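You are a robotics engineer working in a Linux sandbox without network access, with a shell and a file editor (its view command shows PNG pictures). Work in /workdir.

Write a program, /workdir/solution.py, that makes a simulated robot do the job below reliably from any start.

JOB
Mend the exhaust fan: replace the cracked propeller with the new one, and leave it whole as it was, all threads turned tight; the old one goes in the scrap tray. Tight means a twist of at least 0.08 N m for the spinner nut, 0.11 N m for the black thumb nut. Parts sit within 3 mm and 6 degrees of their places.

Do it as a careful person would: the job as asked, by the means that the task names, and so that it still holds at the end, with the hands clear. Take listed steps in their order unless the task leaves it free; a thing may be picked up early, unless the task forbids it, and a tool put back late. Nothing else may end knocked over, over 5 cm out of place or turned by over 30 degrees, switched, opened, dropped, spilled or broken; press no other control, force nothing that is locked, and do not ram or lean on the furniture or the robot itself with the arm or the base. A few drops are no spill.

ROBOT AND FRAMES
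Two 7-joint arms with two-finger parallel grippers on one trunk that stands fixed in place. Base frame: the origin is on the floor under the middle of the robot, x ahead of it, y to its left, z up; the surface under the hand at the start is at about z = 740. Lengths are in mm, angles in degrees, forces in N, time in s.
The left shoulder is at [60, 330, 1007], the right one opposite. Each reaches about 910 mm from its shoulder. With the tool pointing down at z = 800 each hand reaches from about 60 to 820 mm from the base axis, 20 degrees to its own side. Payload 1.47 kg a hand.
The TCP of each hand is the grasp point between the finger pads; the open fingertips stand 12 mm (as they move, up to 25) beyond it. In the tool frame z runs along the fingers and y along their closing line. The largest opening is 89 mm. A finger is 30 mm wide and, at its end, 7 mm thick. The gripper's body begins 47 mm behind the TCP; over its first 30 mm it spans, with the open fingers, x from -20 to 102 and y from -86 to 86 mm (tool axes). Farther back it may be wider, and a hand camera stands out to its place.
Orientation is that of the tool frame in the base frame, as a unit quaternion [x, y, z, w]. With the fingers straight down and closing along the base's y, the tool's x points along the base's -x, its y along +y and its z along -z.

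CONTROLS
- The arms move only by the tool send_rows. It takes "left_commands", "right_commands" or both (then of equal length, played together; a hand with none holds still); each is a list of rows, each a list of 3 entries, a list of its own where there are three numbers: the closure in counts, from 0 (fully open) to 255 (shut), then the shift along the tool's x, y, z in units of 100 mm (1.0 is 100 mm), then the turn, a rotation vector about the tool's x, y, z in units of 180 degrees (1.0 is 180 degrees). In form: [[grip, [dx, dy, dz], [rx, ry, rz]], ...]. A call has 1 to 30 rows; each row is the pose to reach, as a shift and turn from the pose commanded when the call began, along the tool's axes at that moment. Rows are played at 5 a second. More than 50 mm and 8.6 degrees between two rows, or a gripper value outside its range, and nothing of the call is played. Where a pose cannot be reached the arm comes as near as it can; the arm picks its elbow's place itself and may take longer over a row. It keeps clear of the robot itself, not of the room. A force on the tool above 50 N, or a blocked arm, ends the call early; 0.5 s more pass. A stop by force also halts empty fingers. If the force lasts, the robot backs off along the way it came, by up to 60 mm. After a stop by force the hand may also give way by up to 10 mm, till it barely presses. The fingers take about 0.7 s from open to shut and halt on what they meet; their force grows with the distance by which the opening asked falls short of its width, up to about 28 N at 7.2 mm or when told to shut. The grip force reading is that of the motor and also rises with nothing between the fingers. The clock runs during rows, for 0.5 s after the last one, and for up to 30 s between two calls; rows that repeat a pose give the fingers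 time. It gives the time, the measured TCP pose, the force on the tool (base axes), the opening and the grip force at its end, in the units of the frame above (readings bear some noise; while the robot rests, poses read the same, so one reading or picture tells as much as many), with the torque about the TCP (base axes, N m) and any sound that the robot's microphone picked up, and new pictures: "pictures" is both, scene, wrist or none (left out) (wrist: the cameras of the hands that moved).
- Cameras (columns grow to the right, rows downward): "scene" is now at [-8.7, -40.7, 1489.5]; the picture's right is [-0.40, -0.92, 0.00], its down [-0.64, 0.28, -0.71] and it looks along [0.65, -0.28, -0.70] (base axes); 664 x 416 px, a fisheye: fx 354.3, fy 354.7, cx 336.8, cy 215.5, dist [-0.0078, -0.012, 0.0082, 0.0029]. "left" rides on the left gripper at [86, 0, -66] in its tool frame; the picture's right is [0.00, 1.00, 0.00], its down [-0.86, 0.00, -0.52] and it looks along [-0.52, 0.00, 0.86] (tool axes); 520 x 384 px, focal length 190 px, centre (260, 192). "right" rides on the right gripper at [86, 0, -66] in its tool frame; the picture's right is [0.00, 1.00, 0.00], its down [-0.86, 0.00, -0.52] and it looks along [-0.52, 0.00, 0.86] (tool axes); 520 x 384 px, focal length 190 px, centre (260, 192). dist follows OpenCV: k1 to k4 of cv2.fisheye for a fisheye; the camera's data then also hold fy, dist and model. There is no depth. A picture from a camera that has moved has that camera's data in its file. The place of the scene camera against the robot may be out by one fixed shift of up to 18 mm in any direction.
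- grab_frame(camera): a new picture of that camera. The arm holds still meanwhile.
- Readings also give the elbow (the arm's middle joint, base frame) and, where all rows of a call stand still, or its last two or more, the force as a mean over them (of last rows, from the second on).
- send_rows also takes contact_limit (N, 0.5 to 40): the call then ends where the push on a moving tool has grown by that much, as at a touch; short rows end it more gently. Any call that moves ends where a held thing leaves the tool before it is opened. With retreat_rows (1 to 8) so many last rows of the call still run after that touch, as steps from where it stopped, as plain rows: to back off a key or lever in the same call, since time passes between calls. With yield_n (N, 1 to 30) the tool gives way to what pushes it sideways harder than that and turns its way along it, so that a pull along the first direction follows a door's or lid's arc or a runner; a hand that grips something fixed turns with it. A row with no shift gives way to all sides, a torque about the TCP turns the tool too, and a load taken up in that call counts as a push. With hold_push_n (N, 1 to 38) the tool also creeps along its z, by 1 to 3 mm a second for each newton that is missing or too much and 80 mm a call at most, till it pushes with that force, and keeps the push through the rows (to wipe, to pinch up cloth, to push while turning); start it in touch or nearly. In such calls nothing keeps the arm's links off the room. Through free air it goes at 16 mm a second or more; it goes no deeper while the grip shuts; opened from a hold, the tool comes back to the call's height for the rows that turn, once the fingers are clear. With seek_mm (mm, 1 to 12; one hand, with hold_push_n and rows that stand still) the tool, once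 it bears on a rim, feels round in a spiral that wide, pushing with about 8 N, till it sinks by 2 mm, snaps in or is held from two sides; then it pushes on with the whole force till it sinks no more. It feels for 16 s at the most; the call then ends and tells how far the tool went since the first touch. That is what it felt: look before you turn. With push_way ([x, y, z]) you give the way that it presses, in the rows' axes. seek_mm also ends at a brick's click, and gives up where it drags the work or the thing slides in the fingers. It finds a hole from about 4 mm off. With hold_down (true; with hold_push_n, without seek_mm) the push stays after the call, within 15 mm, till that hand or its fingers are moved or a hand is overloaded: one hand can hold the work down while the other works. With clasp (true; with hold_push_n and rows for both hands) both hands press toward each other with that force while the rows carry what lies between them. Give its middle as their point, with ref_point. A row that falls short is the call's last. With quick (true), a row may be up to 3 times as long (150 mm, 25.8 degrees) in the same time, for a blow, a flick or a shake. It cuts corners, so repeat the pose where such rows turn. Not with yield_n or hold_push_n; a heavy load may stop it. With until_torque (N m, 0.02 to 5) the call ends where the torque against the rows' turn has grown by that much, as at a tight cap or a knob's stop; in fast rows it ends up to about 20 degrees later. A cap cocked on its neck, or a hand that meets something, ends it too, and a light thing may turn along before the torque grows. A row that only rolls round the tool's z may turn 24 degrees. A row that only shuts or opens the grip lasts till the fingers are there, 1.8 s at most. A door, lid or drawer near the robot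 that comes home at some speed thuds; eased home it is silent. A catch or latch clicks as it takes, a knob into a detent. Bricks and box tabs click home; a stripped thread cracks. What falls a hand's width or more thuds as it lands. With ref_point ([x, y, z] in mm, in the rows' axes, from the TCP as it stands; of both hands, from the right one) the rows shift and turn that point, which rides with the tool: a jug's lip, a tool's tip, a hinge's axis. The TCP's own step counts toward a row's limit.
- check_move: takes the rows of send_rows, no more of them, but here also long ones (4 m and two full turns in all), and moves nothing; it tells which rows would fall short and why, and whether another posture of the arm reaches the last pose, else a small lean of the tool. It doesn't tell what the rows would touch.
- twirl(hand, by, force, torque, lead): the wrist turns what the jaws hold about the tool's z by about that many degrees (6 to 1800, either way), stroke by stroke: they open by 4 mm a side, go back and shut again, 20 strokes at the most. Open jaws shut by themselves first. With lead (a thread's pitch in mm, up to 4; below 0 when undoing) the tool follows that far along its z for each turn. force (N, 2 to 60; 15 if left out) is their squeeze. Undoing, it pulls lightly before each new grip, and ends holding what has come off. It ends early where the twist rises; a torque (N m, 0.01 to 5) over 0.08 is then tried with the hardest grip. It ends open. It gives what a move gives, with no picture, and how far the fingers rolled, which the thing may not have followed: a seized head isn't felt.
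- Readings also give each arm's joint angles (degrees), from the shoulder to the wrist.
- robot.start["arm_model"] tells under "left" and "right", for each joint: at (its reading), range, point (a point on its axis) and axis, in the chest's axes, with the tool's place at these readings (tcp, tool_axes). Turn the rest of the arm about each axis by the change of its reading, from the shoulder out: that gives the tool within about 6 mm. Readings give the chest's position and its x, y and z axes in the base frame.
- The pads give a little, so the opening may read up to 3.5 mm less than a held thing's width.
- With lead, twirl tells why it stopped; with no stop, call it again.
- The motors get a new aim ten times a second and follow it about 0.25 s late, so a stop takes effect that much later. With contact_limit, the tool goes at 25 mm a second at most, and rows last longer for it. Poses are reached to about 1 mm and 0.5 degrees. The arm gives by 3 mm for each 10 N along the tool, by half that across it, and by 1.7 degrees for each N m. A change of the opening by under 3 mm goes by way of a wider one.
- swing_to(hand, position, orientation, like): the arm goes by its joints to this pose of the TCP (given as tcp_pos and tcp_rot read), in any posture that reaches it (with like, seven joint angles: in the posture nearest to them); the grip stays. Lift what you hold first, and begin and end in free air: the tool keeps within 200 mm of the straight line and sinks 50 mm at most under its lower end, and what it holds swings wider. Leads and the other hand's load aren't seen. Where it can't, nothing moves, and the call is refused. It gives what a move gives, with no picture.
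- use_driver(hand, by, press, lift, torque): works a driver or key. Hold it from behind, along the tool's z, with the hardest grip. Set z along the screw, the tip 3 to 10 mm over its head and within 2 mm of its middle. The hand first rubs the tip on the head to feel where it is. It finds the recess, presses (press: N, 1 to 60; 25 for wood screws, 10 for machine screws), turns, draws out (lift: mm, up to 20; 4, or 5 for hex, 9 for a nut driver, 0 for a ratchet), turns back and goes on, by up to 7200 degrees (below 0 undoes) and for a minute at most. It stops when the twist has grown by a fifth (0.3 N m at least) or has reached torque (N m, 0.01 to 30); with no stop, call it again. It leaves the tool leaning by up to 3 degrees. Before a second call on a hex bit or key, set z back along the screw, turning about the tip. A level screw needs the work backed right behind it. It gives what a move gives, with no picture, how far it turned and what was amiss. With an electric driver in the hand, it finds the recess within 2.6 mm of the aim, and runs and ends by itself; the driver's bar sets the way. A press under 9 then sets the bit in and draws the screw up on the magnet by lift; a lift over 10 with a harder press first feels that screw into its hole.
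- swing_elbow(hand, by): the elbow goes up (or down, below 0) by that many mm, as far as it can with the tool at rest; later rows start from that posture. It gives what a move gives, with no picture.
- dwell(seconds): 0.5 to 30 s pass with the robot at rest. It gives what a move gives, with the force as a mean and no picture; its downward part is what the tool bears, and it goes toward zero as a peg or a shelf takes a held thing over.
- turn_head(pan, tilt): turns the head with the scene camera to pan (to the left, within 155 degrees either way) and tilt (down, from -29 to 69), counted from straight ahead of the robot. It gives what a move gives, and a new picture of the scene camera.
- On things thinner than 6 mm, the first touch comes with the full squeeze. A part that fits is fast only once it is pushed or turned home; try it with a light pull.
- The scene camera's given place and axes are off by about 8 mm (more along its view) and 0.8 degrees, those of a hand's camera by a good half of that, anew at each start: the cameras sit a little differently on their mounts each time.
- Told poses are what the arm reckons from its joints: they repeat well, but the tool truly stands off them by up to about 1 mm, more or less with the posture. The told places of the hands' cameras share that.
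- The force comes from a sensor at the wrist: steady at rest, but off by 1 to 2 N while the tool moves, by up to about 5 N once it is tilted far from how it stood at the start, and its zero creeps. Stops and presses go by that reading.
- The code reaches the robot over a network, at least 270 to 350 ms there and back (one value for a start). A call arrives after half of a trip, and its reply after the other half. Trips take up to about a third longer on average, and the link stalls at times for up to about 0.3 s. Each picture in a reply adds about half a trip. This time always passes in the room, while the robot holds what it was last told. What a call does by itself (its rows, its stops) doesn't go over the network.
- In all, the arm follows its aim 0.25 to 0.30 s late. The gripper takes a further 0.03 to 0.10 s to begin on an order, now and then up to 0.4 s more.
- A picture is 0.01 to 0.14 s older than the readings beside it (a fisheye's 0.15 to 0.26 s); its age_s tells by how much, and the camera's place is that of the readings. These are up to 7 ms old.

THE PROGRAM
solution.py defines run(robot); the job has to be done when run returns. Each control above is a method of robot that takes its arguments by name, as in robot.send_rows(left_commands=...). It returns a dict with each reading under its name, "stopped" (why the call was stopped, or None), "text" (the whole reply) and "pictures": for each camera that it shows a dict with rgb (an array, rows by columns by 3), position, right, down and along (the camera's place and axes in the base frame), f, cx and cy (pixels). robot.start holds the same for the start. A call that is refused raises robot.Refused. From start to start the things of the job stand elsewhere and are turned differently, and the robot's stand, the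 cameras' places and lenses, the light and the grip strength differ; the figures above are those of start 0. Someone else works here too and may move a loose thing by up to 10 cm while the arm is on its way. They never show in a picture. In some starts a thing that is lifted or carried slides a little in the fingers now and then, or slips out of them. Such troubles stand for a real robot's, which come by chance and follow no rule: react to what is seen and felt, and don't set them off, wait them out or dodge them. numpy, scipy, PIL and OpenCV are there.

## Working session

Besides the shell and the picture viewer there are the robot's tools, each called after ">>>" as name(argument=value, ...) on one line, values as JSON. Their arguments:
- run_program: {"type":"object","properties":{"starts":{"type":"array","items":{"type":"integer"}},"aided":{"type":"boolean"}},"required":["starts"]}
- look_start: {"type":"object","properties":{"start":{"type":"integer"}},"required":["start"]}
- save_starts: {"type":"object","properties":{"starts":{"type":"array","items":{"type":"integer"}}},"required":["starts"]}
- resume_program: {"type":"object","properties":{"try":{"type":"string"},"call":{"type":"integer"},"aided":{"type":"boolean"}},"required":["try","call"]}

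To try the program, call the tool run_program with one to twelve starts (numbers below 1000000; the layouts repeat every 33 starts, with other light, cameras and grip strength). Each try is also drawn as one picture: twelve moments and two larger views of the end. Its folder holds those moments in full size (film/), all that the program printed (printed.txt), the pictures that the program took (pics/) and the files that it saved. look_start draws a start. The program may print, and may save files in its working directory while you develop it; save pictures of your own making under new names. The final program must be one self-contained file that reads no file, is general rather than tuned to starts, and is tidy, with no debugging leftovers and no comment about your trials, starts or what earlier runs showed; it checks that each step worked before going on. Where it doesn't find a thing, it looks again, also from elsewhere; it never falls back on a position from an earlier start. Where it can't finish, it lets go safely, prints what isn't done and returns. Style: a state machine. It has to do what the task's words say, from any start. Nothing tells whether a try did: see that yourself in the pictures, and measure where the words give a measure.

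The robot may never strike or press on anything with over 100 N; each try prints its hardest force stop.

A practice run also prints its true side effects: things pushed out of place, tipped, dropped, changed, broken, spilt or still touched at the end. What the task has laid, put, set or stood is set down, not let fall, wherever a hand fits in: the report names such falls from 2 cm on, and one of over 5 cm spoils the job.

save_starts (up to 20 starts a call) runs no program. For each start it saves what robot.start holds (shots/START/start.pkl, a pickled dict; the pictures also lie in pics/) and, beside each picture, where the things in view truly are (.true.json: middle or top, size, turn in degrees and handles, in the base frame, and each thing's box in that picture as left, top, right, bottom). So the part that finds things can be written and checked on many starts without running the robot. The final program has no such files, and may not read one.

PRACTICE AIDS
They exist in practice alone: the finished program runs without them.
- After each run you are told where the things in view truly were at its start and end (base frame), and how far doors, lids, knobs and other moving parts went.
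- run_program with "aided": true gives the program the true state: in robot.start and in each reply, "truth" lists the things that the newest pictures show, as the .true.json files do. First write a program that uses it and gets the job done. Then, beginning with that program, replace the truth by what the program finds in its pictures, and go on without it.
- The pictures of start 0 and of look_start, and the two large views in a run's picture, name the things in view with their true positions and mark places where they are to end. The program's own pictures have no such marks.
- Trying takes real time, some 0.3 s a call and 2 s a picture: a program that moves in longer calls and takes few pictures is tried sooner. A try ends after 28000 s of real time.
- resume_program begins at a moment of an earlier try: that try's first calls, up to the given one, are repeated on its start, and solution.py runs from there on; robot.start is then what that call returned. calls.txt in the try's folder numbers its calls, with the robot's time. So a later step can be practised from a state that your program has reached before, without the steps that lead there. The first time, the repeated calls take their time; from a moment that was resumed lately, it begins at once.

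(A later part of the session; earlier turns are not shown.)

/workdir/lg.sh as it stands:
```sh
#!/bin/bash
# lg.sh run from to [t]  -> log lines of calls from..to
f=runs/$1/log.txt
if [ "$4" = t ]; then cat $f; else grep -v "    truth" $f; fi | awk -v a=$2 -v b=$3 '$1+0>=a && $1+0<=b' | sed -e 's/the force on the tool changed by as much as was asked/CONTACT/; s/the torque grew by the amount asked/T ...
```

>>> run_program(starts=[3,4,5,8,10,11,12,13,14,16,18,20], aided=true)

```text
start 3: the program ran to its end; ended at 1057 s after 337 calls; force stops 0; side effects: vf nut1 is still touched; picture: runs/014_start3/film.png
truly, at the start (base frame, mm): new propeller middle [486.0, -160.0, 753.0], turned -79.0 degrees; small wire guard middle [600.0, 90.0, 817.0], turned -90.0 degrees; spinner nut middle [600.0, 90.0, 801.0], turned -90.0 degrees; black thumb nut middle [514.0, 176.0, 810.0], turned -90.0 degrees; black thumb nut middle [686.0, 4.0, 810.0], turned -90.0 degrees; cracked propeller middle [600.0, 90.0, 780.0], turned -90.0 degrees; scrap top [716.0, -206.0, 744.0], turned -94.0 degrees; exhaust fan middle [600.0, 90.0, 776.0], turned -90.0 degrees
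truly, at the end (base frame, mm): new propeller middle [598.0, 92.0, 780.0], turned -90.0 degrees; small wire guard middle [599.0, 92.0, 817.0], turned -90.0 degrees; spinner nut middle [598.0, 91.0, 801.0], turned 130.0 degrees; black thumb nut middle [513.0, 178.0, 810.0], turned -56.0 degrees; black thumb nut middle [361.0, 395.0, 980.0], turned -164.0 degrees; cracked propeller middle [716.0, -206.0, 757.0], turned -117.0 degrees; scrap top [716.0, -206.0, 744.0], turned -94.0 degrees; red cross screwdriver middle [450.0, -534.0, 811.0], turned -90.0 degrees; tool block middle [450.0, -535.0, 763.0], turned -90.0 degrees; pinion spindle middle [450.0, -630.0, 779.0], turned -90.0 degrees; worm gear middle [540.0, -590.0, 745.0], turned -92.0 degrees; parts block middle [450.0, -665.0, 750.0], turned -90.0 degrees; large spur gear middle [450.0, -690.0, 774.0], turned -90.0 degrees; yellow t-shirt middle [686.0, 501.0, 742.0], its own corners (two of the hem, then the upper outer ends) [[443.0, 651.0, 742.0], [467.0, 318.0, 742.0], [818.0, 257.0, 743.0], [783.0, 761.0, 743.0]], the middle of its top edge [888.0, 515.0, 742.0], 100% lying open; exhaust fan middle [598.0, 91.0, 776.0], turned -90.0 degrees
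Setback, trying to undo the thumb nuts: the thumb nut has left the fingers
Setback, trying to tighten the thumb nuts: the thumb nut has shifted in the fingers
Setback, trying to tighten the thumb nuts: the thumb nut has shifted in the fingers
Setback, trying to put things in order after a setback: the thumb nut has left the fingers
Setback, trying to put things in order after a setback: the fingers do not have the thumb nut
Setback, trying to tighten the thumb nuts: the fingers do not have the thumb nut
Setback, trying to tighten the thumb nuts: the fingers do not have the thumb nut
Setback, trying to tighten the thumb nuts: the fingers do not have the thumb nut
Setback, trying to tighten the thumb nuts: the fingers do not have the thumb nut
Not done: tighten the thumb nuts; check the mended fan
calls 337 clock 1056.9

start 4: the program ran to its end; ended at 1099 s after 345 calls; force stops 0; side effects: none; picture: runs/014_start4/film.png
truly, at the start (base frame, mm): new propeller middle [418.0, -132.0, 753.0], turned -97.0 degrees; small wire guard middle [650.0, 90.0, 817.0], turned -90.0 degrees; spinner nut middle [650.0, 90.0, 801.0], turned -90.0 degrees; black thumb nut middle [564.0, 176.0, 810.0], turned -90.0 degrees; black thumb nut middle [736.0, 4.0, 810.0], turned -90.0 degrees; cracked propeller middle [650.0, 90.0, 780.0], turned -90.0 degrees; scrap top [755.0, -188.0, 744.0], turned -85.0 degrees; exhaust fan middle [650.0, 90.0, 776.0], turned -90.0 degrees; scrap tray middle [755.0, -188.0, 752.0], turned -85.0 degrees; red cross screwdriver middle [500.0, -533.0, 811.0], turned -90.0 degrees
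truly, at the end (base frame, mm): new propeller middle [648.0, 90.0, 780.0], turned -91.0 degrees; small wire guard middle [648.0, 90.0, 817.0], turned -90.0 degrees; black thumb nut middle [562.0, 176.0, 810.0], turned 95.0 degrees; black thumb nut middle [734.0, 4.0, 810.0], turned -115.0 degrees; cracked propeller middle [755.0, -188.0, 757.0], turned -114.0 degrees; scrap top [755.0, -188.0, 744.0], turned -85.0 degrees; red cross screwdriver middle [500.0, -533.0, 811.0], turned -90.0 degrees; tool block middle [500.0, -535.0, 763.0], turned -90.0 degrees; pinion spindle middle [500.0, -630.0, 779.0], turned -90.0 degrees; worm gear middle [590.0, -590.0, 745.0], turned -92.0 degrees; parts block middle [500.0, -665.0, 750.0], turned -90.0 degrees; large spur gear middle [500.0, -690.0, 774.0], turned -90.0 degrees; worm shaft middle [690.0, -590.0, 759.0], turned -90.0 degrees; shaft rest middle [690.0, -590.0, 750.0], turned -90.0 degrees; yellow t-shirt middle [736.0, 501.0, 742.0], its own corners (two of the hem, then the upper outer ends) [[493.0, 651.0, 742.0], [517.0, 318.0, 742.0], [868.0, 257.0, 743.0], [833.0, 761.0, 743.0]], the middle of its top edge [938.0, 515.0, 742.0], 100% lying open
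Setback, trying to tighten the thumb nuts: the thumb nut has shifted in the fingers
Setback, trying to tighten the thumb nuts: the thumb nut has shifted in the fingers
The fan is mended.
calls 345 clock 1099.2

start 5: the program ran to its end; ended at 1297 s after 466 calls; force stops 0; side effects: none; picture: runs/014_start5/film.png
truly, at the start (base frame, mm): new propeller middle [486.0, -168.0, 753.0], turned 120.0 degrees; small wire guard middle [650.0, 90.0, 817.0], turned -90.0 degrees; spinner nut middle [650.0, 90.0, 801.0], turned -90.0 degrees; black thumb nut middle [564.0, 176.0, 810.0], turned -90.0 degrees; black thumb nut middle [736.0, 4.0, 810.0], turned -90.0 degrees; cracked propeller middle [650.0, 90.0, 780.0], turned -90.0 degrees; scrap top [742.0, -210.0, 744.0], turned -93.0 degrees; exhaust fan middle [650.0, 90.0, 776.0], turned -90.0 degrees; red cross screwdriver middle [500.0, -533.0, 811.0], turned -90.0 degrees; scrap tray middle [742.0, -210.0, 752.0], turned -93.0 degrees; tool block middle [500.0, -535.0, 763.0], turned -90.0 degrees
truly, at the end (base frame, mm): new propeller middle [646.0, 92.0, 780.0], turned 179.0 degrees; small wire guard middle [646.0, 91.0, 817.0], turned -90.0 degrees; black thumb nut middle [560.0, 178.0, 810.0], turned 91.0 degrees; black thumb nut middle [732.0, 5.0, 810.0], turned -139.0 degrees; cracked propeller middle [742.0, -209.0, 757.0], turned -116.0 degrees; scrap top [742.0, -210.0, 744.0], turned -93.0 degrees; red cross screwdriver middle [500.0, -533.0, 811.0], turned -90.0 degrees; tool block middle [500.0, -535.0, 763.0], turned -90.0 degrees; pinion spindle middle [500.0, -630.0, 779.0], turned -90.0 degrees; worm gear middle [590.0, -590.0, 745.0], turned -92.0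 degrees; parts block middle [500.0, -665.0, 750.0], turned -90.0 degrees; large spur gear middle [500.0, -690.0, 774.0], turned -90.0 degrees; worm shaft middle [690.0, -590.0, 759.0], turned -90.0 degrees; shaft rest middle [690.0, -590.0, 750.0], turned -90.0 degrees; yellow t-shirt middle [736.0, 501.0, 742.0], its own corners (two of the hem, then the upper outer ends) [[493.0, 651.0, 742.0], [517.0, 318.0, 742.0], [868.0, 257.0, 743.0], [833.0, 761.0, 743.0]], the middle of its top edge [938.0, 515.0, 742.0], 100% lying open
Setback, trying to tighten the thumb nuts: the thumb nut has shifted in the fingers
Setback, trying to tighten the thumb nuts: the thumb nut has shifted in the fingers
The fan is mended.
calls 466 clock 1296.6

start 8: the program ran to its end; ended at 900 s after 293 calls; force stops 0; side effects: none; picture: runs/014_start8/film.png
truly, at the start (base frame, mm): new propeller middle [401.0, -193.0, 753.0], turned 24.0 degrees; small wire guard middle [600.0, 40.0, 817.0], turned -90.0 degrees; spinner nut middle [600.0, 40.0, 801.0], turned -90.0 degrees; black thumb nut middle [514.0, 126.0, 810.0], turned -90.0 degrees; black thumb nut middle [686.0, -46.0, 810.0], turned -90.0 degrees; cracked propeller middle [600.0, 40.0, 780.0], turned -90.0 degrees; scrap top [696.0, -231.0, 744.0], turned -84.0 degrees; exhaust fan middle [600.0, 40.0, 776.0], turned -90.0 degrees; scrap tray middle [696.0, -231.0, 752.0], turned -84.0 degrees
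truly, at the end (base frame, mm): new propeller middle [600.0, 41.0, 780.0], turned 0.0 degrees; small wire guard middle [600.0, 41.0, 817.0], turned -90.0 degrees; black thumb nut middle [514.0, 127.0, 810.0], turned 92.0 degrees; black thumb nut middle [686.0, -45.0, 810.0], turned 90.0 degrees; cracked propeller middle [697.0, -231.0, 757.0], turned -116.0 degrees; scrap top [696.0, -231.0, 744.0], turned -84.0 degrees; red cross screwdriver middle [450.0, -584.0, 811.0], turned -90.0 degrees; tool block middle [450.0, -585.0, 763.0], turned -90.0 degrees; pinion spindle middle [450.0, -680.0, 779.0], turned -90.0 degrees; worm gear middle [540.0, -640.0, 745.0], turned -92.0 degrees; yellow t-shirt middle [686.0, 451.0, 742.0], its own corners (two of the hem, then the upper outer ends) [[443.0, 601.0, 742.0], [467.0, 268.0, 742.0], [818.0, 207.0, 743.0], [783.0, 711.0, 743.0]], the middle of its top edge [888.0, 465.0, 742.0], 100% lying open; parts block middle [450.0, -715.0, 750.0], turned -90.0 degrees; large spur gear middle [450.0, -740.0, 774.0], turned -90.0 degrees; worm shaft middle [640.0, -640.0, 759.0], turned -90.0 degrees; shaft rest middle [640.0, -640.0, 750.0], turned -90.0 degrees; scrap tray middle [696.0, -231.0, 752.0], turned -84.0 degrees
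The fan is mended.
calls 293 clock 900.2

start 10: the program ran to its end; ended at 1126 s after 361 calls; force stops 0; side effects: none; picture: runs/014_start10/film.png
truly, at the start (base frame, mm): new propeller middle [459.0, -182.0, 753.0], turned -96.0 degrees; small wire guard middle [650.0, 90.0, 817.0], turned -90.0 degrees; spinner nut middle [650.0, 90.0, 801.0], turned -90.0 degrees; black thumb nut middle [564.0, 176.0, 810.0], turned -90.0 degrees; black thumb nut middle [736.0, 4.0, 810.0], turned -90.0 degrees; cracked propeller middle [650.0, 90.0, 780.0], turned -90.0 degrees; scrap top [735.0, -191.0, 744.0], turned -85.0 degrees; exhaust fan middle [650.0, 90.0, 776.0], turned -90.0 degrees
truly, at the end (base frame, mm): new propeller middle [646.0, 91.0, 780.0], turned -91.0 degrees; small wire guard middle [646.0, 92.0, 817.0], turned -90.0 degrees; black thumb nut middle [560.0, 177.0, 810.0], turned 74.0 degrees; black thumb nut middle [732.0, 5.0, 810.0], turned -98.0 degrees; cracked propeller middle [734.0, -191.0, 757.0], turned -114.0 degrees; scrap top [735.0, -191.0, 744.0], turned -85.0 degrees; red cross screwdriver middle [500.0, -534.0, 811.0], turned -90.0 degrees; tool block middle [500.0, -535.0, 763.0], turned -90.0 degrees; pinion spindle middle [500.0, -630.0, 779.0], turned -90.0 degrees; worm gear middle [590.0, -590.0, 745.0], turned -92.0 degrees; parts block middle [500.0, -665.0, 750.0], turned -90.0 degrees; large spur gear middle [500.0, -690.0, 774.0], turned -90.0 degrees; worm shaft middle [690.0, -591.0, 759.0], turned -90.0 degrees; shaft rest middle [690.0, -590.0, 750.0], turned -90.0 degrees; yellow t-shirt middle [736.0, 500.0, 742.0], its own corners (two of the hem, then the upper outer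 ends) [[493.0, 650.0, 742.0], [517.0, 318.0, 742.0], [868.0, 257.0, 743.0], [833.0, 760.0, 743.0]], the middle of its top edge [939.0, 515.0, 742.0], 100% lying open
Setback, trying to tighten the thumb nuts: the thumb nut has shifted in the fingers
Setback, trying to tighten the thumb nuts: the thumb nut has shifted in the fingers
The fan is mended.
calls 361 clock 1125.8

start 11: the program ran to its end; ended at 743 s after 235 calls; force stops 0; side effects: none; picture: runs/014_start11/film.png
truly, at the start (base frame, mm): new propeller middle [517.0, -196.0, 753.0], turned 8.0 degrees; small wire guard middle [650.0, 90.0, 817.0], turned -90.0 degrees; spinner nut middle [650.0, 90.0, 801.0], turned -90.0 degrees; black thumb nut middle [564.0, 176.0, 810.0], turned -90.0 degrees; black thumb nut middle [736.0, 4.0, 810.0], turned -90.0 degrees; cracked propeller middle [650.0, 90.0, 780.0], turned -90.0 degrees; scrap top [766.0, -181.0, 744.0], turned -86.0 degrees; exhaust fan middle [650.0, 90.0, 776.0], turned -90.0 degrees; scrap tray middle [766.0, -181.0, 752.0], turned -86.0 degrees
truly, at the end (base frame, mm): new propeller middle [517.0, -196.0, 753.0], turned 8.0 degrees; small wire guard middle [388.0, 159.0, 755.0], turned -90.0 degrees; spinner nut middle [283.0, -1.0, 748.0], turned -44.0 degrees; black thumb nut middle [335.0, -51.0, 746.0], turned -25.0 degrees; black thumb nut middle [419.0, -76.0, 746.0], turned -165.0 degrees; cracked propeller middle [683.0, 84.0, 797.0], turned -75.0 degrees; scrap top [766.0, -181.0, 744.0], turned -86.0 degrees; red cross screwdriver middle [500.0, -534.0, 811.0], turned -90.0 degrees; tool block middle [500.0, -535.0, 763.0], turned -90.0 degrees; pinion spindle middle [500.0,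 -630.0, 779.0], turned -90.0 degrees; parts block middle [500.0, -665.0, 750.0], turned -90.0 degrees; large spur gear middle [500.0, -690.0, 774.0], turned -90.0 degrees; shaft rest middle [690.0, -590.0, 750.0], turned -90.0 degrees; yellow t-shirt middle [736.0, 500.0, 742.0], its own corners (two of the hem, then the upper outer ends) [[493.0, 650.0, 742.0], [517.0, 318.0, 742.0], [868.0, 257.0, 743.0], [833.0, 760.0, 743.0]], the middle of its top edge [939.0, 515.0, 742.0], 100% lying open
Setback, trying to undo the spinner nut: the spinner nut has left the fingers
Setback, trying to put the cracked propeller in the scrap tray: the cracked propeller has left the fingers
Setback, trying to put the cracked propeller in the scrap tray: the fingers do not have the cracked propeller
Setback, trying to put the cracked propeller in the scrap tray: the cracked propeller has left the fingers
Setback, trying to put the cracked propeller in the scrap tray: the right hand did not get there: stopped in row 3 (right hand): the held thing left the tool; the commanded pose is now the measured one
Setback, trying to put the cracked propeller in the scrap tray: the fingers do not have the cracked propeller
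Setback, trying to put the cracked propeller in the scrap tray: the fingers do not have the cracked propeller
Setback, trying to put the cracked propeller in the scrap tray: the fingers do not have the cracked propeller
Setback, trying to put the cracked propeller in the scrap tray: the fingers met something over the cracked propeller
Not done: put the cracked propeller in the scrap tray; fit the new propeller; tighten the spinner nut; put the guard back; tighten the thumb nuts; check the mended fan
calls 235 clock 743.0

start 12: the program ran to its end; ended at 1060 s after 343 calls; force stops 0; side effects: none; picture: runs/014_start12/film.png
truly, at the start (base frame, mm): new propeller middle [511.0, -315.0, 753.0], turned 64.0 degrees; small wire guard middle [650.0, -10.0, 817.0], turned -90.0 degrees; spinner nut middle [650.0, -10.0, 801.0], turned -90.0 degrees; black thumb nut middle [564.0, 76.0, 810.0], turned -90.0 degrees; cracked propeller middle [650.0, -10.0, 780.0], turned -90.0 degrees; scrap top [752.0, -259.0, 744.0], turned -86.0 degrees; exhaust fan middle [650.0, -10.0, 776.0], turned -90.0 degrees; scrap tray middle [752.0, -259.0, 752.0], turned -86.0 degrees; red cross screwdriver middle [500.0, -633.0, 811.0], turned -90.0 degrees; tool block middle [500.0, -635.0, 763.0], turned -90.0 degrees
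truly, at the end (base frame, mm): new propeller middle [649.0, -11.0, 780.0], turned 92.0 degrees; small wire guard middle [649.0, -10.0, 817.0], turned -90.0 degrees; spinner nut middle [648.0, -11.0, 801.0], turned 127.0 degrees; black thumb nut middle [563.0, 75.0, 810.0], turned 95.0 degrees; cracked propeller middle [751.0, -258.0, 757.0], turned -113.0 degrees; scrap top [752.0, -259.0, 744.0], turned -86.0 degrees; red cross screwdriver middle [500.0, -633.0, 811.0], turned -90.0 degrees; tool block middle [500.0, -635.0, 763.0], turned -90.0 degrees; yellow t-shirt middle [736.0, 401.0, 742.0], its own corners (two of the hem, then the upper outer ends) [[493.0, 551.0, 742.0], [517.0, 218.0, 742.0], [868.0, 157.0, 743.0], [833.0, 661.0, 743.0]], the middle of its top edge [938.0, 415.0, 742.0], 100% lying open
Setback, trying to tighten the thumb nuts: the thumb nut has shifted in the fingers
Setback, trying to tighten the thumb nuts: the thumb nut has shifted in the fingers
The fan is mended.
calls 343 clock 1059.8

start 13: the program ran to its end; ended at 1176 s after 396 calls; force stops 0; side effects: none; picture: runs/014_start13/film.png
truly, at the start (base frame, mm): new propeller middle [516.0, -165.0, 753.0], turned -93.0 degrees; small wire guard middle [600.0, 90.0, 817.0], turned -90.0 degrees; spinner nut middle [600.0, 90.0, 801.0], turned -90.0 degrees; black thumb nut middle [514.0, 176.0, 810.0], turned -90.0 degrees; black thumb nut middle [686.0, 4.0, 810.0], turned -90.0 degrees; cracked propeller middle [600.0, 90.0, 780.0], turned -90.0 degrees; scrap top [722.0, -150.0, 744.0], turned -90.0 degrees; exhaust fan middle [600.0, 90.0, 776.0], turned -90.0 degrees; red cross screwdriver middle [450.0, -534.0, 811.0], turned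 -90.0 degrees; scrap tray middle [722.0, -150.0, 752.0], turned -90.0 degrees
truly, at the end (base frame, mm): new propeller middle [596.0, 90.0, 780.0], turned -91.0 degrees; small wire guard middle [596.0, 90.0, 817.0], turned -91.0 degrees; black thumb nut middle [511.0, 177.0, 810.0], turned 92.0 degrees; black thumb nut middle [681.0, 3.0, 810.0], turned 103.0 degrees; cracked propeller middle [722.0, -149.0, 757.0], turned -118.0 degrees; scrap top [722.0, -150.0, 744.0], turned -90.0 degrees; red cross screwdriver middle [450.0, -534.0, 811.0], turned -90.0 degrees; tool block middle [450.0, -535.0, 763.0], turned -90.0 degrees; pinion spindle middle [450.0, -630.0, 779.0], turned -90.0 degrees; worm gear middle [540.0, -590.0, 745.0], turned -92.0 degrees; parts block middle [450.0, -665.0, 750.0], turned -90.0 degrees; large spur gear middle [450.0, -690.0, 774.0], turned -90.0 degrees; worm shaft middle [640.0, -590.0, 759.0], turned -90.0 degrees; yellow t-shirt middle [686.0, 501.0, 742.0], its own corners (two of the hem, then the upper outer ends) [[443.0, 651.0, 742.0], [467.0, 318.0, 742.0], [818.0, 257.0, 743.0], [783.0, 761.0, 743.0]], the middle of its top edge [888.0, 515.0, 742.0], 100% lying open; shaft rest middle [640.0, -590.0, 750.0], turned -90.0 degrees; exhaust fan middle [596.0, 90.0, 776.0], turned -91.0 degrees
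Setback, trying to put the guard back: the fingers do not have the guard
Setback, trying to tighten the thumb nuts: the thumb nut has shifted in the fingers
Setback, trying to tighten the thumb nuts: the thumb nut has shifted in the fingers
The fan is mended.
calls 396 clock 1175.5

start 14: the program ran to its end; ended at 1100 s after 362 calls; force stops 0; side effects: vf nut1 is still touched; picture: runs/014_start14/film.png
truly, at the start (base frame, mm): new propeller middle [463.0, -154.0, 753.0], turned 84.0 degrees; small wire guard middle [650.0, 90.0, 817.0], turned -90.0 degrees; spinner nut middle [650.0, 90.0, 801.0], turned -90.0 degrees; black thumb nut middle [564.0, 176.0, 810.0], turned -90.0 degrees; black thumb nut middle [736.0, 4.0, 810.0], turned -90.0 degrees; cracked propeller middle [650.0, 90.0, 780.0], turned -90.0 degrees; scrap top [762.0, -180.0, 744.0], turned -84.0 degrees; exhaust fan middle [650.0, 90.0, 776.0], turned -90.0 degrees; red cross screwdriver middle [500.0, -533.0, 811.0], turned -90.0 degrees
truly, at the end (base frame, mm): new propeller middle [645.0, 93.0, 780.0], turned 87.0 degrees; small wire guard middle [644.0, 92.0, 817.0], turned -87.0 degrees; black thumb nut middle [555.0, 175.0, 810.0], turned 94.0 degrees; black thumb nut middle [377.0, 399.0, 980.0], turned 12.0 degrees; cracked propeller middle [761.0, -180.0, 757.0], turned -117.0 degrees; scrap top [762.0, -180.0, 744.0], turned -84.0 degrees; red cross screwdriver middle [500.0, -533.0, 811.0], turned -90.0 degrees; tool block middle [500.0, -535.0, 763.0], turned -90.0 degrees; pinion spindle middle [500.0, -630.0, 779.0], turned -90.0 degrees; worm gear middle [590.0, -590.0, 745.0], turned -92.0 degrees; parts block middle [500.0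, -665.0, 750.0], turned -90.0 degrees; large spur gear middle [500.0, -690.0, 774.0], turned -90.0 degrees; yellow t-shirt middle [736.0, 501.0, 742.0], its own corners (two of the hem, then the upper outer ends) [[493.0, 651.0, 742.0], [517.0, 318.0, 742.0], [868.0, 257.0, 743.0], [833.0, 761.0, 743.0]], the middle of its top edge [938.0, 515.0, 742.0], 100% lying open
Setback, trying to put the guard back: the guard has shifted in the fingers
Setback, trying to tighten the thumb nuts: the thumb nut has shifted in the fingers
Setback, trying to tighten the thumb nuts: the thumb nut has left the fingers
Setback, trying to tighten the thumb nuts: the fingers do not have the thumb nut
Setback, trying to tighten the thumb nuts: the fingers do not have the thumb nut
Setback, trying to tighten the thumb nuts: the fingers do not have the thumb nut
Setback, trying to tighten the thumb nuts: the fingers do not have the thumb nut
Setback, trying to tighten the thumb nuts: the fingers do not have the thumb nut
Setback, trying to tighten the thumb nuts: the fingers do not have the thumb nut
Not done: tighten the thumb nuts; check the mended fan
calls 362 clock 1099.4

start 16: the program ran to its end; ended at 1104 s after 348 calls; force stops 0; side effects: none; picture: runs/014_start16/film.png
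truly, at the start (base frame, mm): new propeller middle [514.0, -165.0, 753.0], turned 92.0 degrees; small wire guard middle [650.0, 90.0, 817.0], turned -90.0 degrees; spinner nut middle [650.0, 90.0, 801.0], turned -90.0 degrees; black thumb nut middle [564.0, 176.0, 810.0], turned -90.0 degrees; black thumb nut middle [736.0, 4.0, 810.0], turned -90.0 degrees; cracked propeller middle [650.0, 90.0, 780.0], turned -90.0 degrees; scrap top [718.0, -168.0, 744.0], turned -94.0 degrees; exhaust fan middle [650.0, 90.0, 776.0], turned -90.0 degrees
truly, at the end (base frame, mm): new propeller middle [646.0, 93.0, 780.0], turned 90.0 degrees; small wire guard middle [646.0, 93.0, 817.0], turned -91.0 degrees; black thumb nut middle [561.0, 179.0, 810.0], turned 95.0 degrees; black thumb nut middle [731.0, 6.0, 810.0], turned -10.0 degrees; cracked propeller middle [717.0, -167.0, 757.0], turned -112.0 degrees; scrap top [718.0, -168.0, 744.0], turned -94.0 degrees; red cross screwdriver middle [500.0, -533.0, 811.0], turned -90.0 degrees; tool block middle [500.0, -535.0, 763.0], turned -90.0 degrees; pinion spindle middle [500.0, -630.0, 779.0], turned -90.0 degrees; worm gear middle [590.0, -590.0, 745.0], turned -92.0 degrees; parts block middle [500.0, -665.0, 750.0], turned -90.0 degrees; large spur gear middle [500.0, -690.0, 774.0], turned -90.0 degrees; worm shaft middle [690.0, -590.0, 759.0], turned -90.0 degrees; shaft rest middle [690.0, -590.0, 750.0], turned -90.0 degrees; yellow t-shirt middle [736.0, 501.0, 742.0], its own corners (two of the hem, then the upper outer ends) [[493.0, 651.0, 742.0], [517.0, 318.0, 742.0], [868.0, 257.0, 743.0], [833.0, 761.0, 743.0]], the middle of its top edge [938.0, 515.0, 742.0], 100% lying open
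Setback, trying to tighten the thumb nuts: the thumb nut has shifted in the fingers
Setback, trying to tighten the thumb nuts: the thumb nut has shifted in the fingers
The fan is mended.
calls 348 clock 1103.9

start 18: the program ran to its end; ended at 883 s after 274 calls; force stops 0; side effects: none; picture: runs/014_start18/film.png
truly, at the start (base frame, mm): new propeller middle [448.0, -258.0, 753.0], turned -82.0 degrees; small wire guard middle [600.0, -10.0, 817.0], turned -90.0 degrees; spinner nut middle [600.0, -10.0, 801.0], turned -90.0 degrees; black thumb nut middle [514.0, 76.0, 810.0], turned -90.0 degrees; black thumb nut middle [686.0, -96.0, 810.0], turned -90.0 degrees; cracked propeller middle [600.0, -10.0, 780.0], turned -90.0 degrees; scrap top [713.0, -300.0, 744.0], turned -93.0 degrees; exhaust fan middle [600.0, -10.0, 776.0], turned -90.0 degrees
truly, at the end (base frame, mm): new propeller middle [598.0, -9.0, 780.0], turned -90.0 degrees; small wire guard middle [599.0, -9.0, 817.0], turned -90.0 degrees; black thumb nut middle [513.0, 78.0, 810.0], turned 94.0 degrees; black thumb nut middle [684.0, -95.0, 810.0], turned 97.0 degrees; cracked propeller middle [712.0, -299.0, 757.0], turned -118.0 degrees; scrap top [713.0, -300.0, 744.0], turned -93.0 degrees; red cross screwdriver middle [450.0, -634.0, 811.0], turned -90.0 degrees; tool block middle [450.0, -635.0, 763.0], turned -90.0 degrees; yellow t-shirt middle [686.0, 401.0, 742.0], its own corners (two of the hem, then the upper outer ends) [[443.0, 551.0, 742.0], [467.0, 218.0, 742.0], [818.0, 157.0, 743.0], [783.0, 661.0, 743.0]], the middle of its top edge [888.0, 415.0, 742.0], 100% lying open; worm gear middle [540.0, -690.0, 745.0], turned -92.0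 degrees; scrap tray middle [713.0, -300.0, 752.0], turned -93.0 degrees; parts block middle [450.0, -765.0, 750.0], turned -90.0 degrees
The fan is mended.
calls 274 clock 883.0

start 20: the program ran to its end; ended at 879 s after 289 calls; force stops 0; side effects: none; picture: runs/014_start20/film.png
truly, at the start (base frame, mm): new propeller middle [459.0, -123.0, 753.0], turned -14.0 degrees; small wire guard middle [600.0, 140.0, 817.0], turned -90.0 degrees; spinner nut middle [600.0, 140.0, 801.0], turned -90.0 degrees; black thumb nut middle [514.0, 226.0, 810.0], turned -90.0 degrees; black thumb nut middle [686.0, 54.0, 810.0], turned -90.0 degrees; cracked propeller middle [600.0, 140.0, 780.0], turned -90.0 degrees; scrap top [722.0, -100.0, 744.0], turned -90.0 degrees; exhaust fan middle [600.0, 140.0, 776.0], turned -90.0 degrees; scrap tray middle [722.0, -100.0, 752.0], turned -90.0 degrees; yellow t-shirt middle [686.0, 551.0, 742.0], its own corners (two of the hem, then the upper outer ends) [[443.0, 701.0, 742.0], [467.0, 368.0, 742.0], [818.0, 307.0, 743.0], [783.0, 811.0, 743.0]], the middle of its top edge [888.0, 565.0, 742.0], 100% lying open; red cross screwdriver middle [450.0, -484.0, 811.0], turned -90.0 degrees
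truly, at the end (base frame, mm): new propeller middle [598.0, 141.0, 780.0], turned -1.0 degrees; small wire guard middle [599.0, 140.0, 817.0], turned -90.0 degrees; black thumb nut middle [514.0, 228.0, 810.0], turned 89.0 degrees; black thumb nut middle [683.0, 54.0, 810.0], turned 93.0 degrees; cracked propeller middle [723.0, -99.0, 757.0], turned -112.0 degrees; scrap top [722.0, -100.0, 744.0], turned -90.0 degrees; red cross screwdriver middle [450.0, -484.0, 811.0], turned -90.0 degrees; tool block middle [450.0, -485.0, 763.0], turned -90.0 degrees; pinion spindle middle [450.0, -580.0, 779.0], turned -90.0 degrees; worm gear middle [540.0, -540.0, 745.0], turned -92.0 degrees; parts block middle [450.0, -615.0, 750.0], turned -90.0 degrees; large spur gear middle [450.0, -640.0, 774.0], turned -90.0 degrees; worm shaft middle [640.0, -540.0, 759.0], turned -90.0 degrees; shaft rest middle [640.0, -540.0, 750.0], turned -90.0 degrees; exhaust fan middle [598.0, 141.0, 776.0], turned -91.0 degrees; lid screw middle [450.0, -730.0, 761.0], turned -90.0 degrees
The fan is mended.
calls 289 clock 879.0
```

```bash
cd /workdir; c=$(grep "NUTS_ON" runs/014_start4/log.txt | head -1 | awk '{print $1}'); W=190 ./lg.sh 014_start4 $c 400 | grep -v "turn_freely\|set_grip" | cut -c1-170 | head -150
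```

```text
 214  688.3   look l n5 <[649.1 90.1 868.7] 224.9 0> e[-0.1 -0.0 0.5] F[0.0 -0.3 0.0] Tz0.010 w44.9 J1/7=24/66 
 214  688.3 NUTS_ON 
 214  688.3 PICK left thumb nut0 0.00
 214  688.3 LOCATE left thumb nut0
 215  693.5   look l n21 <[366.6 417.9 825.8] 187.0 0> e[0.1 -0.5 0.4] F[-0.1 -0.2 0.4] Tz0.010 w44.9 J1/7=1/-2 
 216  696.2   look l n8 <[379.0 319.2 825.5] 187.0 0> e[0.2 0.0 0.1] F[-0.1 -0.1 0.3] Tz0.000 w44.9 J1/7=9/12 
 216  696.2     find_part(thumb nut, [420.2 375.0 740.0], 40, ([285.2 -64.3 740.0])) -> ([420.31 374.61 740.00] 0.00)
 217  699.1   look l n8 <[420.1 375.4 774.3] 187.0 0> e[-0.2 0.8 0.3] F[-0.3 0.0 0.4] Tz-0.000 w32.0 J1/7=6/0 
 217  699.1     fit_part[pick](thumb nut, [420.3 374.6 740.0]) -> [0.01 0.56]
 217  699.1 GRASP left thumb nut [420.3 374.9 740.0] <[420.3 374.6 741.5] 187.0 0>
 218  700.8   move l n3 <[420.0 375.3 773.5] 187.0 0> e[-0.3 0.4 -0.5] F[-0.3 0.1 0.3] Tz-0.000 w32.0 J1/7=6/0 
 219  704.1   feel l n12 <[420.0 375.4 741.1] 187.0 0> e[-0.3 0.5 -0.4] F[-0.3 0.1 0.2] Tz-0.000 w32.0 J1/7=6/-2 
 221  707.5   move l n4 <[419.9 375.3 766.5] 187.0 0> e[-0.4 0.4 0.0] F[0.0 -0.3 0.3] Tz-0.000 w20.4 J1/7=6/0 
 221  707.5 OFFER left f 119.00
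 222  711.4   look l n15 <[563.0 176.1 836.2] 163.3 0> e[-0.4 -0.1 -0.3] F[-0.2 -0.2 0.3] Tz-0.010 w20.4 J1/7=17/0 
 222  711.4     find_fan(([649.2 90.1 802.0] 134.92)) -> ([649.04 90.21 802.00] 134.93)
 222  711.4     fit_part[check_hold](thumb nut, [563.0 176.1 834.7]) -> [-0.50 0.25]
 223  716.1   move l n18 <[563.4 176.3 822.1] 281.6 0> e[0.3 -0.0 -0.4] F[0.0 0.2 0.4] Tz0.000 w20.4 J1/7=34/113 
 224  719.0   feel l n12 <[563.2 176.5 809.8] 281.9 0> e[0.1 0.2 3.3] F[-0.2 0.0 0.4] Tz0.010 w20.4 J1/7=34/113 ["row 10: CONTACT
 224  719.0 START_THREAD left thumb nut0 0.40
 225  723.9   tugs l n20 <[562.6 175.5 809.6] 43.9 0> e[-0.5 -0.8 -3.0] F[1.1 -1.2 -6.4] Tz-0.020 w20.4 J1/7=-1/-112 
 225  723.9 RUN_DOWN left thumb nut0
 227  731.0   run_down l n12 <[564.2 177.0 808.9] 43.6 0> e[1.1 0.7 0.2] F[0.5 3.8 -0.1] Tz0.010 w20.4 J1/7=-1/-113 
 229  738.2   run_down l n12 <[563.7 176.8 808.5] 43.9 0> e[0.6 0.5 0.3] F[0.1 0.5 0.5] Tz-0.010 w20.4 J1/7=-0/-112 
 231  745.5   run_down l n12 <[563.9 176.7 807.9] 43.6 0> e[0.7 0.4 0.2] F[-0.5 0.4 0.2] Tz0.020 w20.4 J1/7=-2/-112 
 233  752.7   run_down l n12 <[564.0 177.1 807.5] 43.8 0> e[0.9 0.8 0.3] F[-0.8 3.1 0.8] Tz-0.010 w20.4 J1/7=-2/-112 
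 235  759.8   run_down l n12 <[563.7 176.8 807.1] 43.9 0> e[0.5 0.5 0.5] F[0.7 1.6 0.3] Tz-0.020 w20.1 J1/7=-1/-112 
 237  767.3   run_down l n12 <[563.9 177.0 806.5] 43.8 0> e[0.8 0.7 0.4] F[0.1 1.7 0.4] Tz-0.000 w20.1 J1/7=-1/-112 
 239  777.5   run_down l n26 <[563.6 176.8 806.2] 43.9 0> e[0.5 0.5 0.6] F[-0.1 0.3 0.0] Tz-0.020 w20.1 J1/7=-3/-112 
 241  787.5   run_down l n26 <[563.2 176.7 805.9] 43.9 0> e[0.0 0.4 0.4] F[-0.9 0.4 0.8] Tz0.010 w20.1 J1/7=-2/-112 
 243  793.6   run_down l n26 <[563.1 175.9 805.8] -108.7 0> e[-0.1 -0.4 0.3] F[-1.0 0.4 0.8] Tz-0.060 w20.1 J1/7=29/84 ['row 7: TORQUE']
 244  795.6 TIGHTEN left thumb nut0
 246  799.0   tighten l n4 <[563.0 176.9 805.1] 276.3 0> e[-0.2 0.6 -0.4] F[-1.4 0.7 1.4] Tz0.060 w20.1 J1/7=33/108 
 247  800.7   tighten l n4 <[563.1 176.8 805.1] 270.2 0> e[-0.1 0.5 -0.4] F[-0.9 0.1 1.0] Tz0.090 w20.1 J1/7=32/102 
 248  802.4   tighten l n4 <[563.1 176.9 805.1] 264.6 0> e[-0.0 0.6 -0.4] F[-1.2 0.3 1.7] Tz0.120 w20.1 J1/7=31/96 
 249  804.1   tighten l n4 <[563.1 176.9 805.1] 258.7 0> e[-0.0 0.6 -0.4] F[0.9 -0.3 0.2] Tz0.230 w20.1 J1/7=30/91 
 250  805.6   tighten l n3 <[563.1 176.9 805.1] 256.8 0> e[-0.1 0.6 -0.4] F[0.5 0.1 0.4] Tz0.230 w20.1 J1/7=30/89 
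 252  809.2   move l n5 <[563.1 176.0 853.1] 256.0 0> e[-0.1 -0.3 0.1] F[0.2 0.4 0.1] Tz-0.000 w31.3 J1/7=30/90 
 252  809.2 PICK left thumb nut1 22.00
 252  809.2 LOCATE left thumb nut1
 253  814.5   look l n22 <[304.9 1.1 825.0] 120.0 0> e[0.3 -0.8 -0.4] F[0.0 0.1 0.4] Tz0.000 w31.3 J1/7=44/-7 
 254  817.1   look l n8 <[218.1 -47.4 825.6] 120.0 0> e[0.3 0.3 0.2] F[0.3 0.2 0.2] Tz0.000 w31.3 J1/7=50/7 
 254  817.1     find_part(thumb nut, [285.2 -64.3 740.0], 40, ([563.2 176.3 804.0])) -> ([285.04 -63.82 740.00] 0.00)
 255  819.9   look l n8 <[285.4 -64.1 773.6] 119.7 22> e[0.4 -0.2 -0.4] F[-0.2 0.2 1.0] Tz0.000 w31.3 J1/7=50/12 
 255  819.9     fit_part[pick](thumb nut, [285.0 -63.8 740.0]) -> [0.41 -0.41]
 255  819.9 GRASP left thumb nut [285.2 -64.0 740.0] <[285.0 -63.8 745.1] 119.8 22>
 256  821.5   move l n3 <[285.5 -64.2 773.7] 119.7 22> e[0.2 -0.1 -0.3] F[-0.1 -0.1 1.1] Tz0.001 w31.3 J1/7=50/12 
 257  824.6   feel l n11 <[285.9 -64.9 745.4] 119.7 22> e[0.6 -0.8 0.3] F[0.0 0.0 1.1] Tz0.010 w31.3 J1/7=60/16 
 259  828.0   move l n4 <[286.1 -64.6 770.5] 119.7 22> e[0.8 -0.5 0.4] F[0.0 0.1 0.8] Tz-0.000 w20.4 J1/7=51/14 
 259  828.0 OFFER left f 54.00
 260  833.5   look l n23 <[735.1 3.8 841.0] 154.2 22> e[0.2 -0.3 0.9] F[-0.1 0.1 1.2] Tz-0.000 w20.4 J1/7=25/1 
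 260  833.5     find_fan(([649.0 90.2 802.0] 134.93)) -> ([649.21 90.75 802.00] 135.09)
 260  833.5     fit_part[check_hold](thumb nut, [735.1 3.8 835.9]) -> [0.50 7.25]
 260  833.5 TROUBLE offer Trouble('the thumb nut has shifted in the fingers')
 260  833.5 RECOVER 
 261  835.2   move l n3 <[734.6 3.9 850.4] 154.2 22> e[-0.3 -0.2 0.3] F[-0.2 0.2 0.8] Tz-0.000 w20.4 J1/7=25/1 
 262  836.6 turn_head 
 262  836.6     free_place(([649.2 90.8 802.0] 135.09), [389.2 160.8 802.0], 130, (([755.0 -186.7 744.0],96),([754.8 -186.9 744.0],134.90)), f) -> [389.21 160.75 740.00]
 262  836.6     free_place(([649.2 90.8 802.0] 135.09), [389.2 160.8 802.0], 22, (([755.0 -186.7 744.0],96),([754.8 -186.9 744.0],134.90),([389.2 160.8 740.0],150)), f) -
 262  836.6 SET_DOWN left [334.2 -49.2 740.0] Place.TABLE
 263  841.7   move l n20 <[333.8 -49.6 775.3] 126.2 22> e[-0.4 -0.4 0.2] F[0.0 0.2 1.2] Tz-0.010 w20.4 J1/7=45/10 
 264  845.3   feel l n17 <[334.7 -49.5 745.2] 126.2 22> e[0.5 -0.3 6.1] F[-0.2 0.3 1.4] Tz-0.000 w20.4 J1/7=52/13 ["row 14: CONTACT
 266  848.8   look l n5 <[334.3 -49.5 790.6] 125.8 22> e[0.1 -0.3 0.4] F[-0.3 0.2 1.1] Tz0.011 w31.6 J1/7=39/8 
 266  848.8     fit_part[set_down](thumb nut, [334.2 -49.2 740.0]) -> [-0.39 0.48]
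 267  851.9   move l n10 <[351.5 130.6 935.2] 152.4 13> e[-1.0 0.2 0.2] F[-0.2 0.1 0.7] Tz0.000 w31.6 J1/7=28/5 
 268  854.5 swing_to
 268  854.5 NUTS_ON 
 268  854.5 PICK left thumb nut1 22.00
 268  854.5 LOCATE left thumb nut1
 269  860.0   look l n19 <[346.5 19.2 825.2] 126.0 0> e[0.5 0.0 -0.2] F[-0.2 0.2 0.3] Tz0.000 w31.6 J1/7=19/-6 
 270  862.7   look l n8 <[264.5 -39.5 825.2] 125.9 0> e[-0.4 -0.1 -0.2] F[0.1 -0.2 0.3] Tz0.010 w31.6 J1/7=26/8 
 270  862.7     find_part(thumb nut, [333.8 -48.8 740.0], 40, ([563.1 176.6 804.0])) -> ([333.96 -48.80 740.00] 0.00)
 271  865.4   look l n8 <[334.2 -49.0 774.0] 126.0 22> e[0.2 -0.2 0.0] F[0.0 0.0 1.0] Tz0.000 w31.6 J1/7=31/23 
 271  865.4     fit_part[pick](thumb nut, [334.0 -48.8 740.0]) -> [0.01 -0.15]
 271  865.4 GRASP left thumb nut [334.0 -48.9 740.0] <[334.0 -48.8 745.1] 125.9 22>
 272  867.1   move l n3 <[334.2 -48.9 774.0] 126.0 22> e[0.2 -0.1 0.0] F[-0.3 0.0 1.0] Tz0.021 w31.6 J1/7=31/23 
 273  870.2   feel l n11 <[334.8 -48.1 745.3] 126.0 22> e[0.8 0.7 0.3] F[-0.3 -0.1 1.0] Tz0.021 w31.6 J1/7=44/32 
 275  873.5   move l n4 <[334.0 -47.9 769.9] 126.0 22> e[-0.0 0.9 -0.1] F[-0.3 -0.1 1.3] Tz0.021 w20.4 J1/7=32/25 
 275  873.5 OFFER left f 54.00
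 276  878.6   look l n21 <[735.5 4.7 839.9] 154.2 22> e[0.2 -0.2 -0.2] F[-0.4 0.1 0.8] Tz0.010 w20.4 J1/7=14/9 
 276  878.6     find_fan(([649.2 90.8 802.0] 135.09)) -> ([649.52 90.95 802.00] 134.97)
 276  878.6     fit_part[check_hold](thumb nut, [735.5 4.7 834.8]) -> [-4.50 -6.00]
 276  878.6 TROUBLE offer Trouble('the thumb nut has shifted in the fingers')
 276  878.6 RECOVER 
 277  880.3   move l n3 <[735.2 5.2 849.8] 154.2 22> e[-0.1 0.3 -0.3] F[-0.2 0.0 1.3] Tz0.020 w20.4 J1/7=14/9 
 278  881.6 turn_head 
 278  881.6     free_place(([649.5 91.0 802.0] 134.97), [389.5 161.0 802.0], 130, (([755.0 -186.7 744.0],96),([754.8 -186.9 744.0],134.90)), f) -> [389.52 160.95 740.00]
 278  881.6     free_place(([649.5 91.0 802.0] 134.97), [389.5 161.0 802.0], 22, (([755.0 -186.7 744.0],96),([754.8 -186.9 744.0],134.90),([389.5 161.0 740.0],150)), f) -
 278  881.6 SET_DOWN left [334.5 -49.0 740.0] Place.TABLE
 279  886.7   move l n20 <[334.9 -49.1 774.7] 125.8 22> e[0.4 -0.0 -0.4] F[-0.2 0.2 1.1] Tz0.010 w20.4 J1/7=30/24 
 280  890.1   feel l n17 <[334.4 -49.3 745.2] 125.7 22> e[-0.1 -0.2 6.1] F[-0.1 0.1 1.2] Tz0.000 w20.4 J1/7=45/34 ["row 13: CONTACT
 282  893.7   look l n5 <[334.8 -48.8 790.2] 125.7 22> e[0.3 0.3 0.0] F[-0.1 -0.1 1.1] Tz0.011 w31.6 J1/7=22/18 
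 282  893.7     fit_part[set_down](thumb nut, [334.5 -49.0 740.0]) -> [0.42 -0.78]
 283  896.8   move l n10 <[352.5 130.3 935.4] 152.5 13> e[-0.2 -0.3 0.4] F[-0.2 -0.2 0.9] Tz0.011 w31.6 J1/7=9/-6 
 284  899.2 swing_to
 284  899.2 NUTS_ON 
 284  899.2 PICK left thumb nut1 22.00
 284  899.2 LOCATE left thumb nut1
 285  904.6   look l n19 <[346.9 18.2 825.3] 126.0 0> e[-0.2 0.1 -0.1] F[-0.2 -0.1 0.4] Tz-0.000 w31.6 J1/7=18/-6 
 286  907.3   look l n8 <[265.9 -40.0 825.5] 126.0 0> e[-0.2 0.5 0.1] F[0.1 0.0 0.3] Tz0.000 w31.6 J1/7=25/8 
 286  907.3     find_part(thumb nut, [334.9 -49.8 740.0], 40, ([563.6 177.0 804.0])) -> ([334.94 -49.84 740.00] 0.00)
 287  910.1   look l n8 <[335.4 -50.1 774.0] 125.9 22> e[0.5 -0.2 -0.0] F[-0.2 -0.2 0.8] Tz0.021 w31.6 J1/7=31/23 
 287  910.1     fit_part[pick](thumb nut, [334.9 -49.8 740.0]) -> [-0.16 -0.03]
 287  910.1 GRASP left thumb nut [334.9 -49.9 740.0] <[334.9 -49.8 745.1] 125.9 22>
 288  911.8   move l n3 <[335.4 -50.2 774.1] 125.9 22> e[0.6 -0.3 0.1] F[-0.5 -0.2 1.1] Tz0.032 w31.6 J1/7=31/23 
 289  914.9   feel l n11 <[335.2 -49.7 745.5] 125.9 22> e[0.4 0.2 0.4] F[-0.1 -0.1 1.1] Tz0.011 w31.6 J1/7=45/31 
 291  918.2   move l n4 <[334.8 -50.1 770.3] 125.9 22> e[-0.0 -0.2 0.2] F[-0.6 -0.1 1.2] Tz0.032 w20.4 J1/7=32/25 
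 291  918.2 OFFER left f 54.00
 292  923.3   look l n21 <[735.5 4.7 840.4] 153.9 22> e[0.0 -0.2 0.3] F[-0.3 -0.2 1.2] Tz0.021 w20.4 J1/7=15/8 
 292  923.3     find_fan(([649.5 91.0 802.0] 134.97)) -> ([649.45 90.58 802.00] 134.99)
 292  923.3     fit_part[check_hold](thumb nut, [735.5 4.7 835.3]) -> [-1.75 7.25]
 293  926.4   move l n10 <[735.6 4.3 826.5] 208.2 22> e[0.1 -0.3 0.4] F[-0.8 -0.1 0.5] Tz-0.011 w20.4 J1/7=34/66 
 294  928.8   feel l n12 <[735.8 4.3 817.5] 208.2 22> e[0.4 -0.3 7.4] F[-0.9 0.0 0.3] Tz-0.002 w20.4 J1/7=34/67 ["row 8: CONTACT
 295  941.5   seek l n3 <[736.2 4.5 813.9] 207.6 22> e[0.8 -0.1 -3.5] F[-0.1 0.3 0.7] Tz-0.011 w20.4 J1/7=34/67 ['the left tool went since the first touch: [0.2, -0.1, -0
 295  941.5 START_THREAD left thumb nut1 0.50
 296  945.8   tugs l n17 <[735.9 4.2 813.8] 99.3 22> e[-0.3 -0.3 -3.2] F[2.9 -2.2 -2.4] Tz0.009 w20.4 J1/7=3/-56 
 296  945.8 RUN_DOWN left thumb nut1
 298  952.6   run_down l n15 <[735.6 4.3 813.9] 100.4 22> e[-0.6 -0.2 0.4] F[-0.4 -1.4 0.8] Tz0.013 w20.1 J1/7=3/-54 
 300  959.4   run_down l n15 <[735.5 3.4 812.9] 100.1 22> e[-0.7 -1.1 -0.3] F[-3.1 -0.9 1.5] Tz0.024 w20.4 J1/7=4/-55 
 302  966.3   run_down l n15 <[735.8 3.5 813.2] 100.0 22> e[-0.4 -1.1 0.2] F[-3.0 -0.7 1.4] Tz0.023 w20.1 J1/7=4/-55 
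 304  973.3   run_down l n15 <[735.3 3.2 813.2] 99.8 22> e[-0.9 -1.3 0.5] F[-1.5 -2.9 1.0] Tz0.048 w20.4 J1/7=3/-55 
 306  980.2   run_down l n15 <[735.1 2.8 812.3] 100.1 22> e[-1.1 -1.7 -0.2] F[-3.1 -1.3 1.9] Tz0.035 w20.4 J1/7=4/-55 
 308  987.0   run_down l n15 <[735.1 3.3 812.6] 100.1 22> e[-1.1 -1.2 0.3] F[-3.0 -1.8 1.5] Tz0.054 w20.1 J1/7=4/-55 
 310  993.9   run_down l n15 <[735.0 3.3 812.3] 100.2 22> e[-1.2 -1.2 0.3] F[-2.7 -1.4 1.5] Tz0.032 w20.4 J1/7=4/-55 
 312 1001.0   run_down l n15 <[735.1 2.9 811.7] 99.8 22> e[-1.1 -1.6 -0.1] F[-1.8 -2.1 1.0] Tz0.040 w20.1 J1/7=3/-55 
 314 1007.8   run_down l n15 <[734.6 2.8 811.8] 100.2 22> e[-1.6 -1.8 0.3] F[-1.3 -2.2 0.7] Tz0.017 w20.4 J1/7=4/-55 
 316 1014.6   run_down l n15 <[734.8 2.5 811.4] 99.9 22> e[-1.4 -2.0 0.1] F[-2.8 -2.2 1.5] Tz0.024 w20.4 J1/7=3/-55 
 318 1021.5   run_down l n15 <[734.6 2.7 811.2] 99.9 22> e[-1.6 -1.8 0.2] F[-0.5 -3.0 1.0] Tz0.035 w20.1 J1/7=3/-55 
 320 1028.3   run_down l n15 <[734.5 2.2 810.7] 99.8 22> e[-1.7 -2.3 -0.1] F[-1.8 -3.0 0.5] Tz0.050 w20.4 J1/7=4/-56 
 322 1035.2   run_down l n15 <[734.6 2.1 810.7] 99.9 22> e[-1.6 -2.5 0.1] F[-2.4 -2.3 1.6] Tz0.032 w20.4 J1/7=4/-55 
 324 1042.6   run_down l n15 <[734.3 2.1 810.7] 100.0 22> e[-1.9 -2.5 0.4] F[-1.3 -2.7 0.6] Tz0.038 w20.1 J1/7=3/-55 
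 326 1049.8   run_down l n15 <[734.0 2.1 810.7] 99.9 22> e[-2.2 -2.4 0.6] F[-0.8 -2.9 0.6] Tz0.036 w20.4 J1/7=4/-56 
 328 1056.5   run_down l n15 <[734.1 2.1 810.1] 100.1 22> e[-2.1 -2.5 0.2] F[-1.4 -1.9 1.2] Tz-0.012 w20.1 J1/7=4/-55 
 330 1063.3   run_down l n15 <[734.0 2.0 809.6] 100.0 22> e[-2.2 -2.5 -0.0] F[-1.2 -3.1 1.1] Tz0.028 w20.4 J1/7=3/-55 
 332 1070.1   run_down l n15 <[734.1 2.5 809.6] 100.0 22> e[-2.1 -2.1 0.2] F[-1.3 -2.9 1.1] Tz0.038 w20.4 J1/7=3/-55 
 334 1076.9   run_down l n15 <[733.7 2.7 810.2] 100.5 22> e[-2.5 -1.8 1.1] F[-1.6 -2.1 1.8] Tz0.068 w20.1 J1/7=4/-55 
 336 1081.7   run_down l n15 <[735.1 4.5 809.5] 198.4 22> e[-1.1 -0.1 0.4] F[-0.5 0.8 1.5] Tz-0.124 w20.4 J1/7=33/58 ['row 5: TORQUE']
 337 1083.5 TIGHTEN left thumb nut1
 339 1086.9   tighten l n4 <[735.7 4.8 809.5] 203.1 22> e[-0.5 0.2 0.3] F[-2.3 1.9 0.5] Tz0.049 w20.1 J1/7=34/62 
 340 1088.6   tighten l n4 <[735.8 4.5 809.4] 197.1 22> e[-0.4 0.0 0.3] F[-0.3 0.7 0.7] Tz0.237 w20.4 J1/7=33/56 
 341 1090.3   tighten l n3 <[735.8 4.5 809.4] 195.2 22> e[-0.4 -0.0 0.3] F[0.8 -0.7 0.5] Tz0.204 w20.4 J1/7=33/54 
 343 1093.8   move l n4 <[736.4 4.5 853.4] 194.7 22> e[0.2 -0.0 0.4] F[-0.8 0.3 0.4] Tz-0.022 w31.3 J1/7=32/52 
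 343 1093.8 INSPECT 
 344 1096.4   look l n9 <[627.9 68.0 933.7] 225.3 0> e[-0.7 -1.3 -0.3] F[-0.2 0.0 0.4] Tz-0.000 w31.3 J1/7=27/69 
 344 1096.4     find_fan(([649.4 90.6 802.0] 134.99)) -> ([647.78 90.06 802.00] 134.82)
 345 1099.2 swing_to
 345 1099.2     fit_part[inspect](guard, [647.8 90.1 802.0]) -> [0.86 0.19]
 345 1099.2     nut_share([562.1 176.3 802.0]) -> 1.00
 345 1099.2     nut_share([733.5 3.8 802.0]) -> 1.00
 345 1099.2     blue 0.13
```

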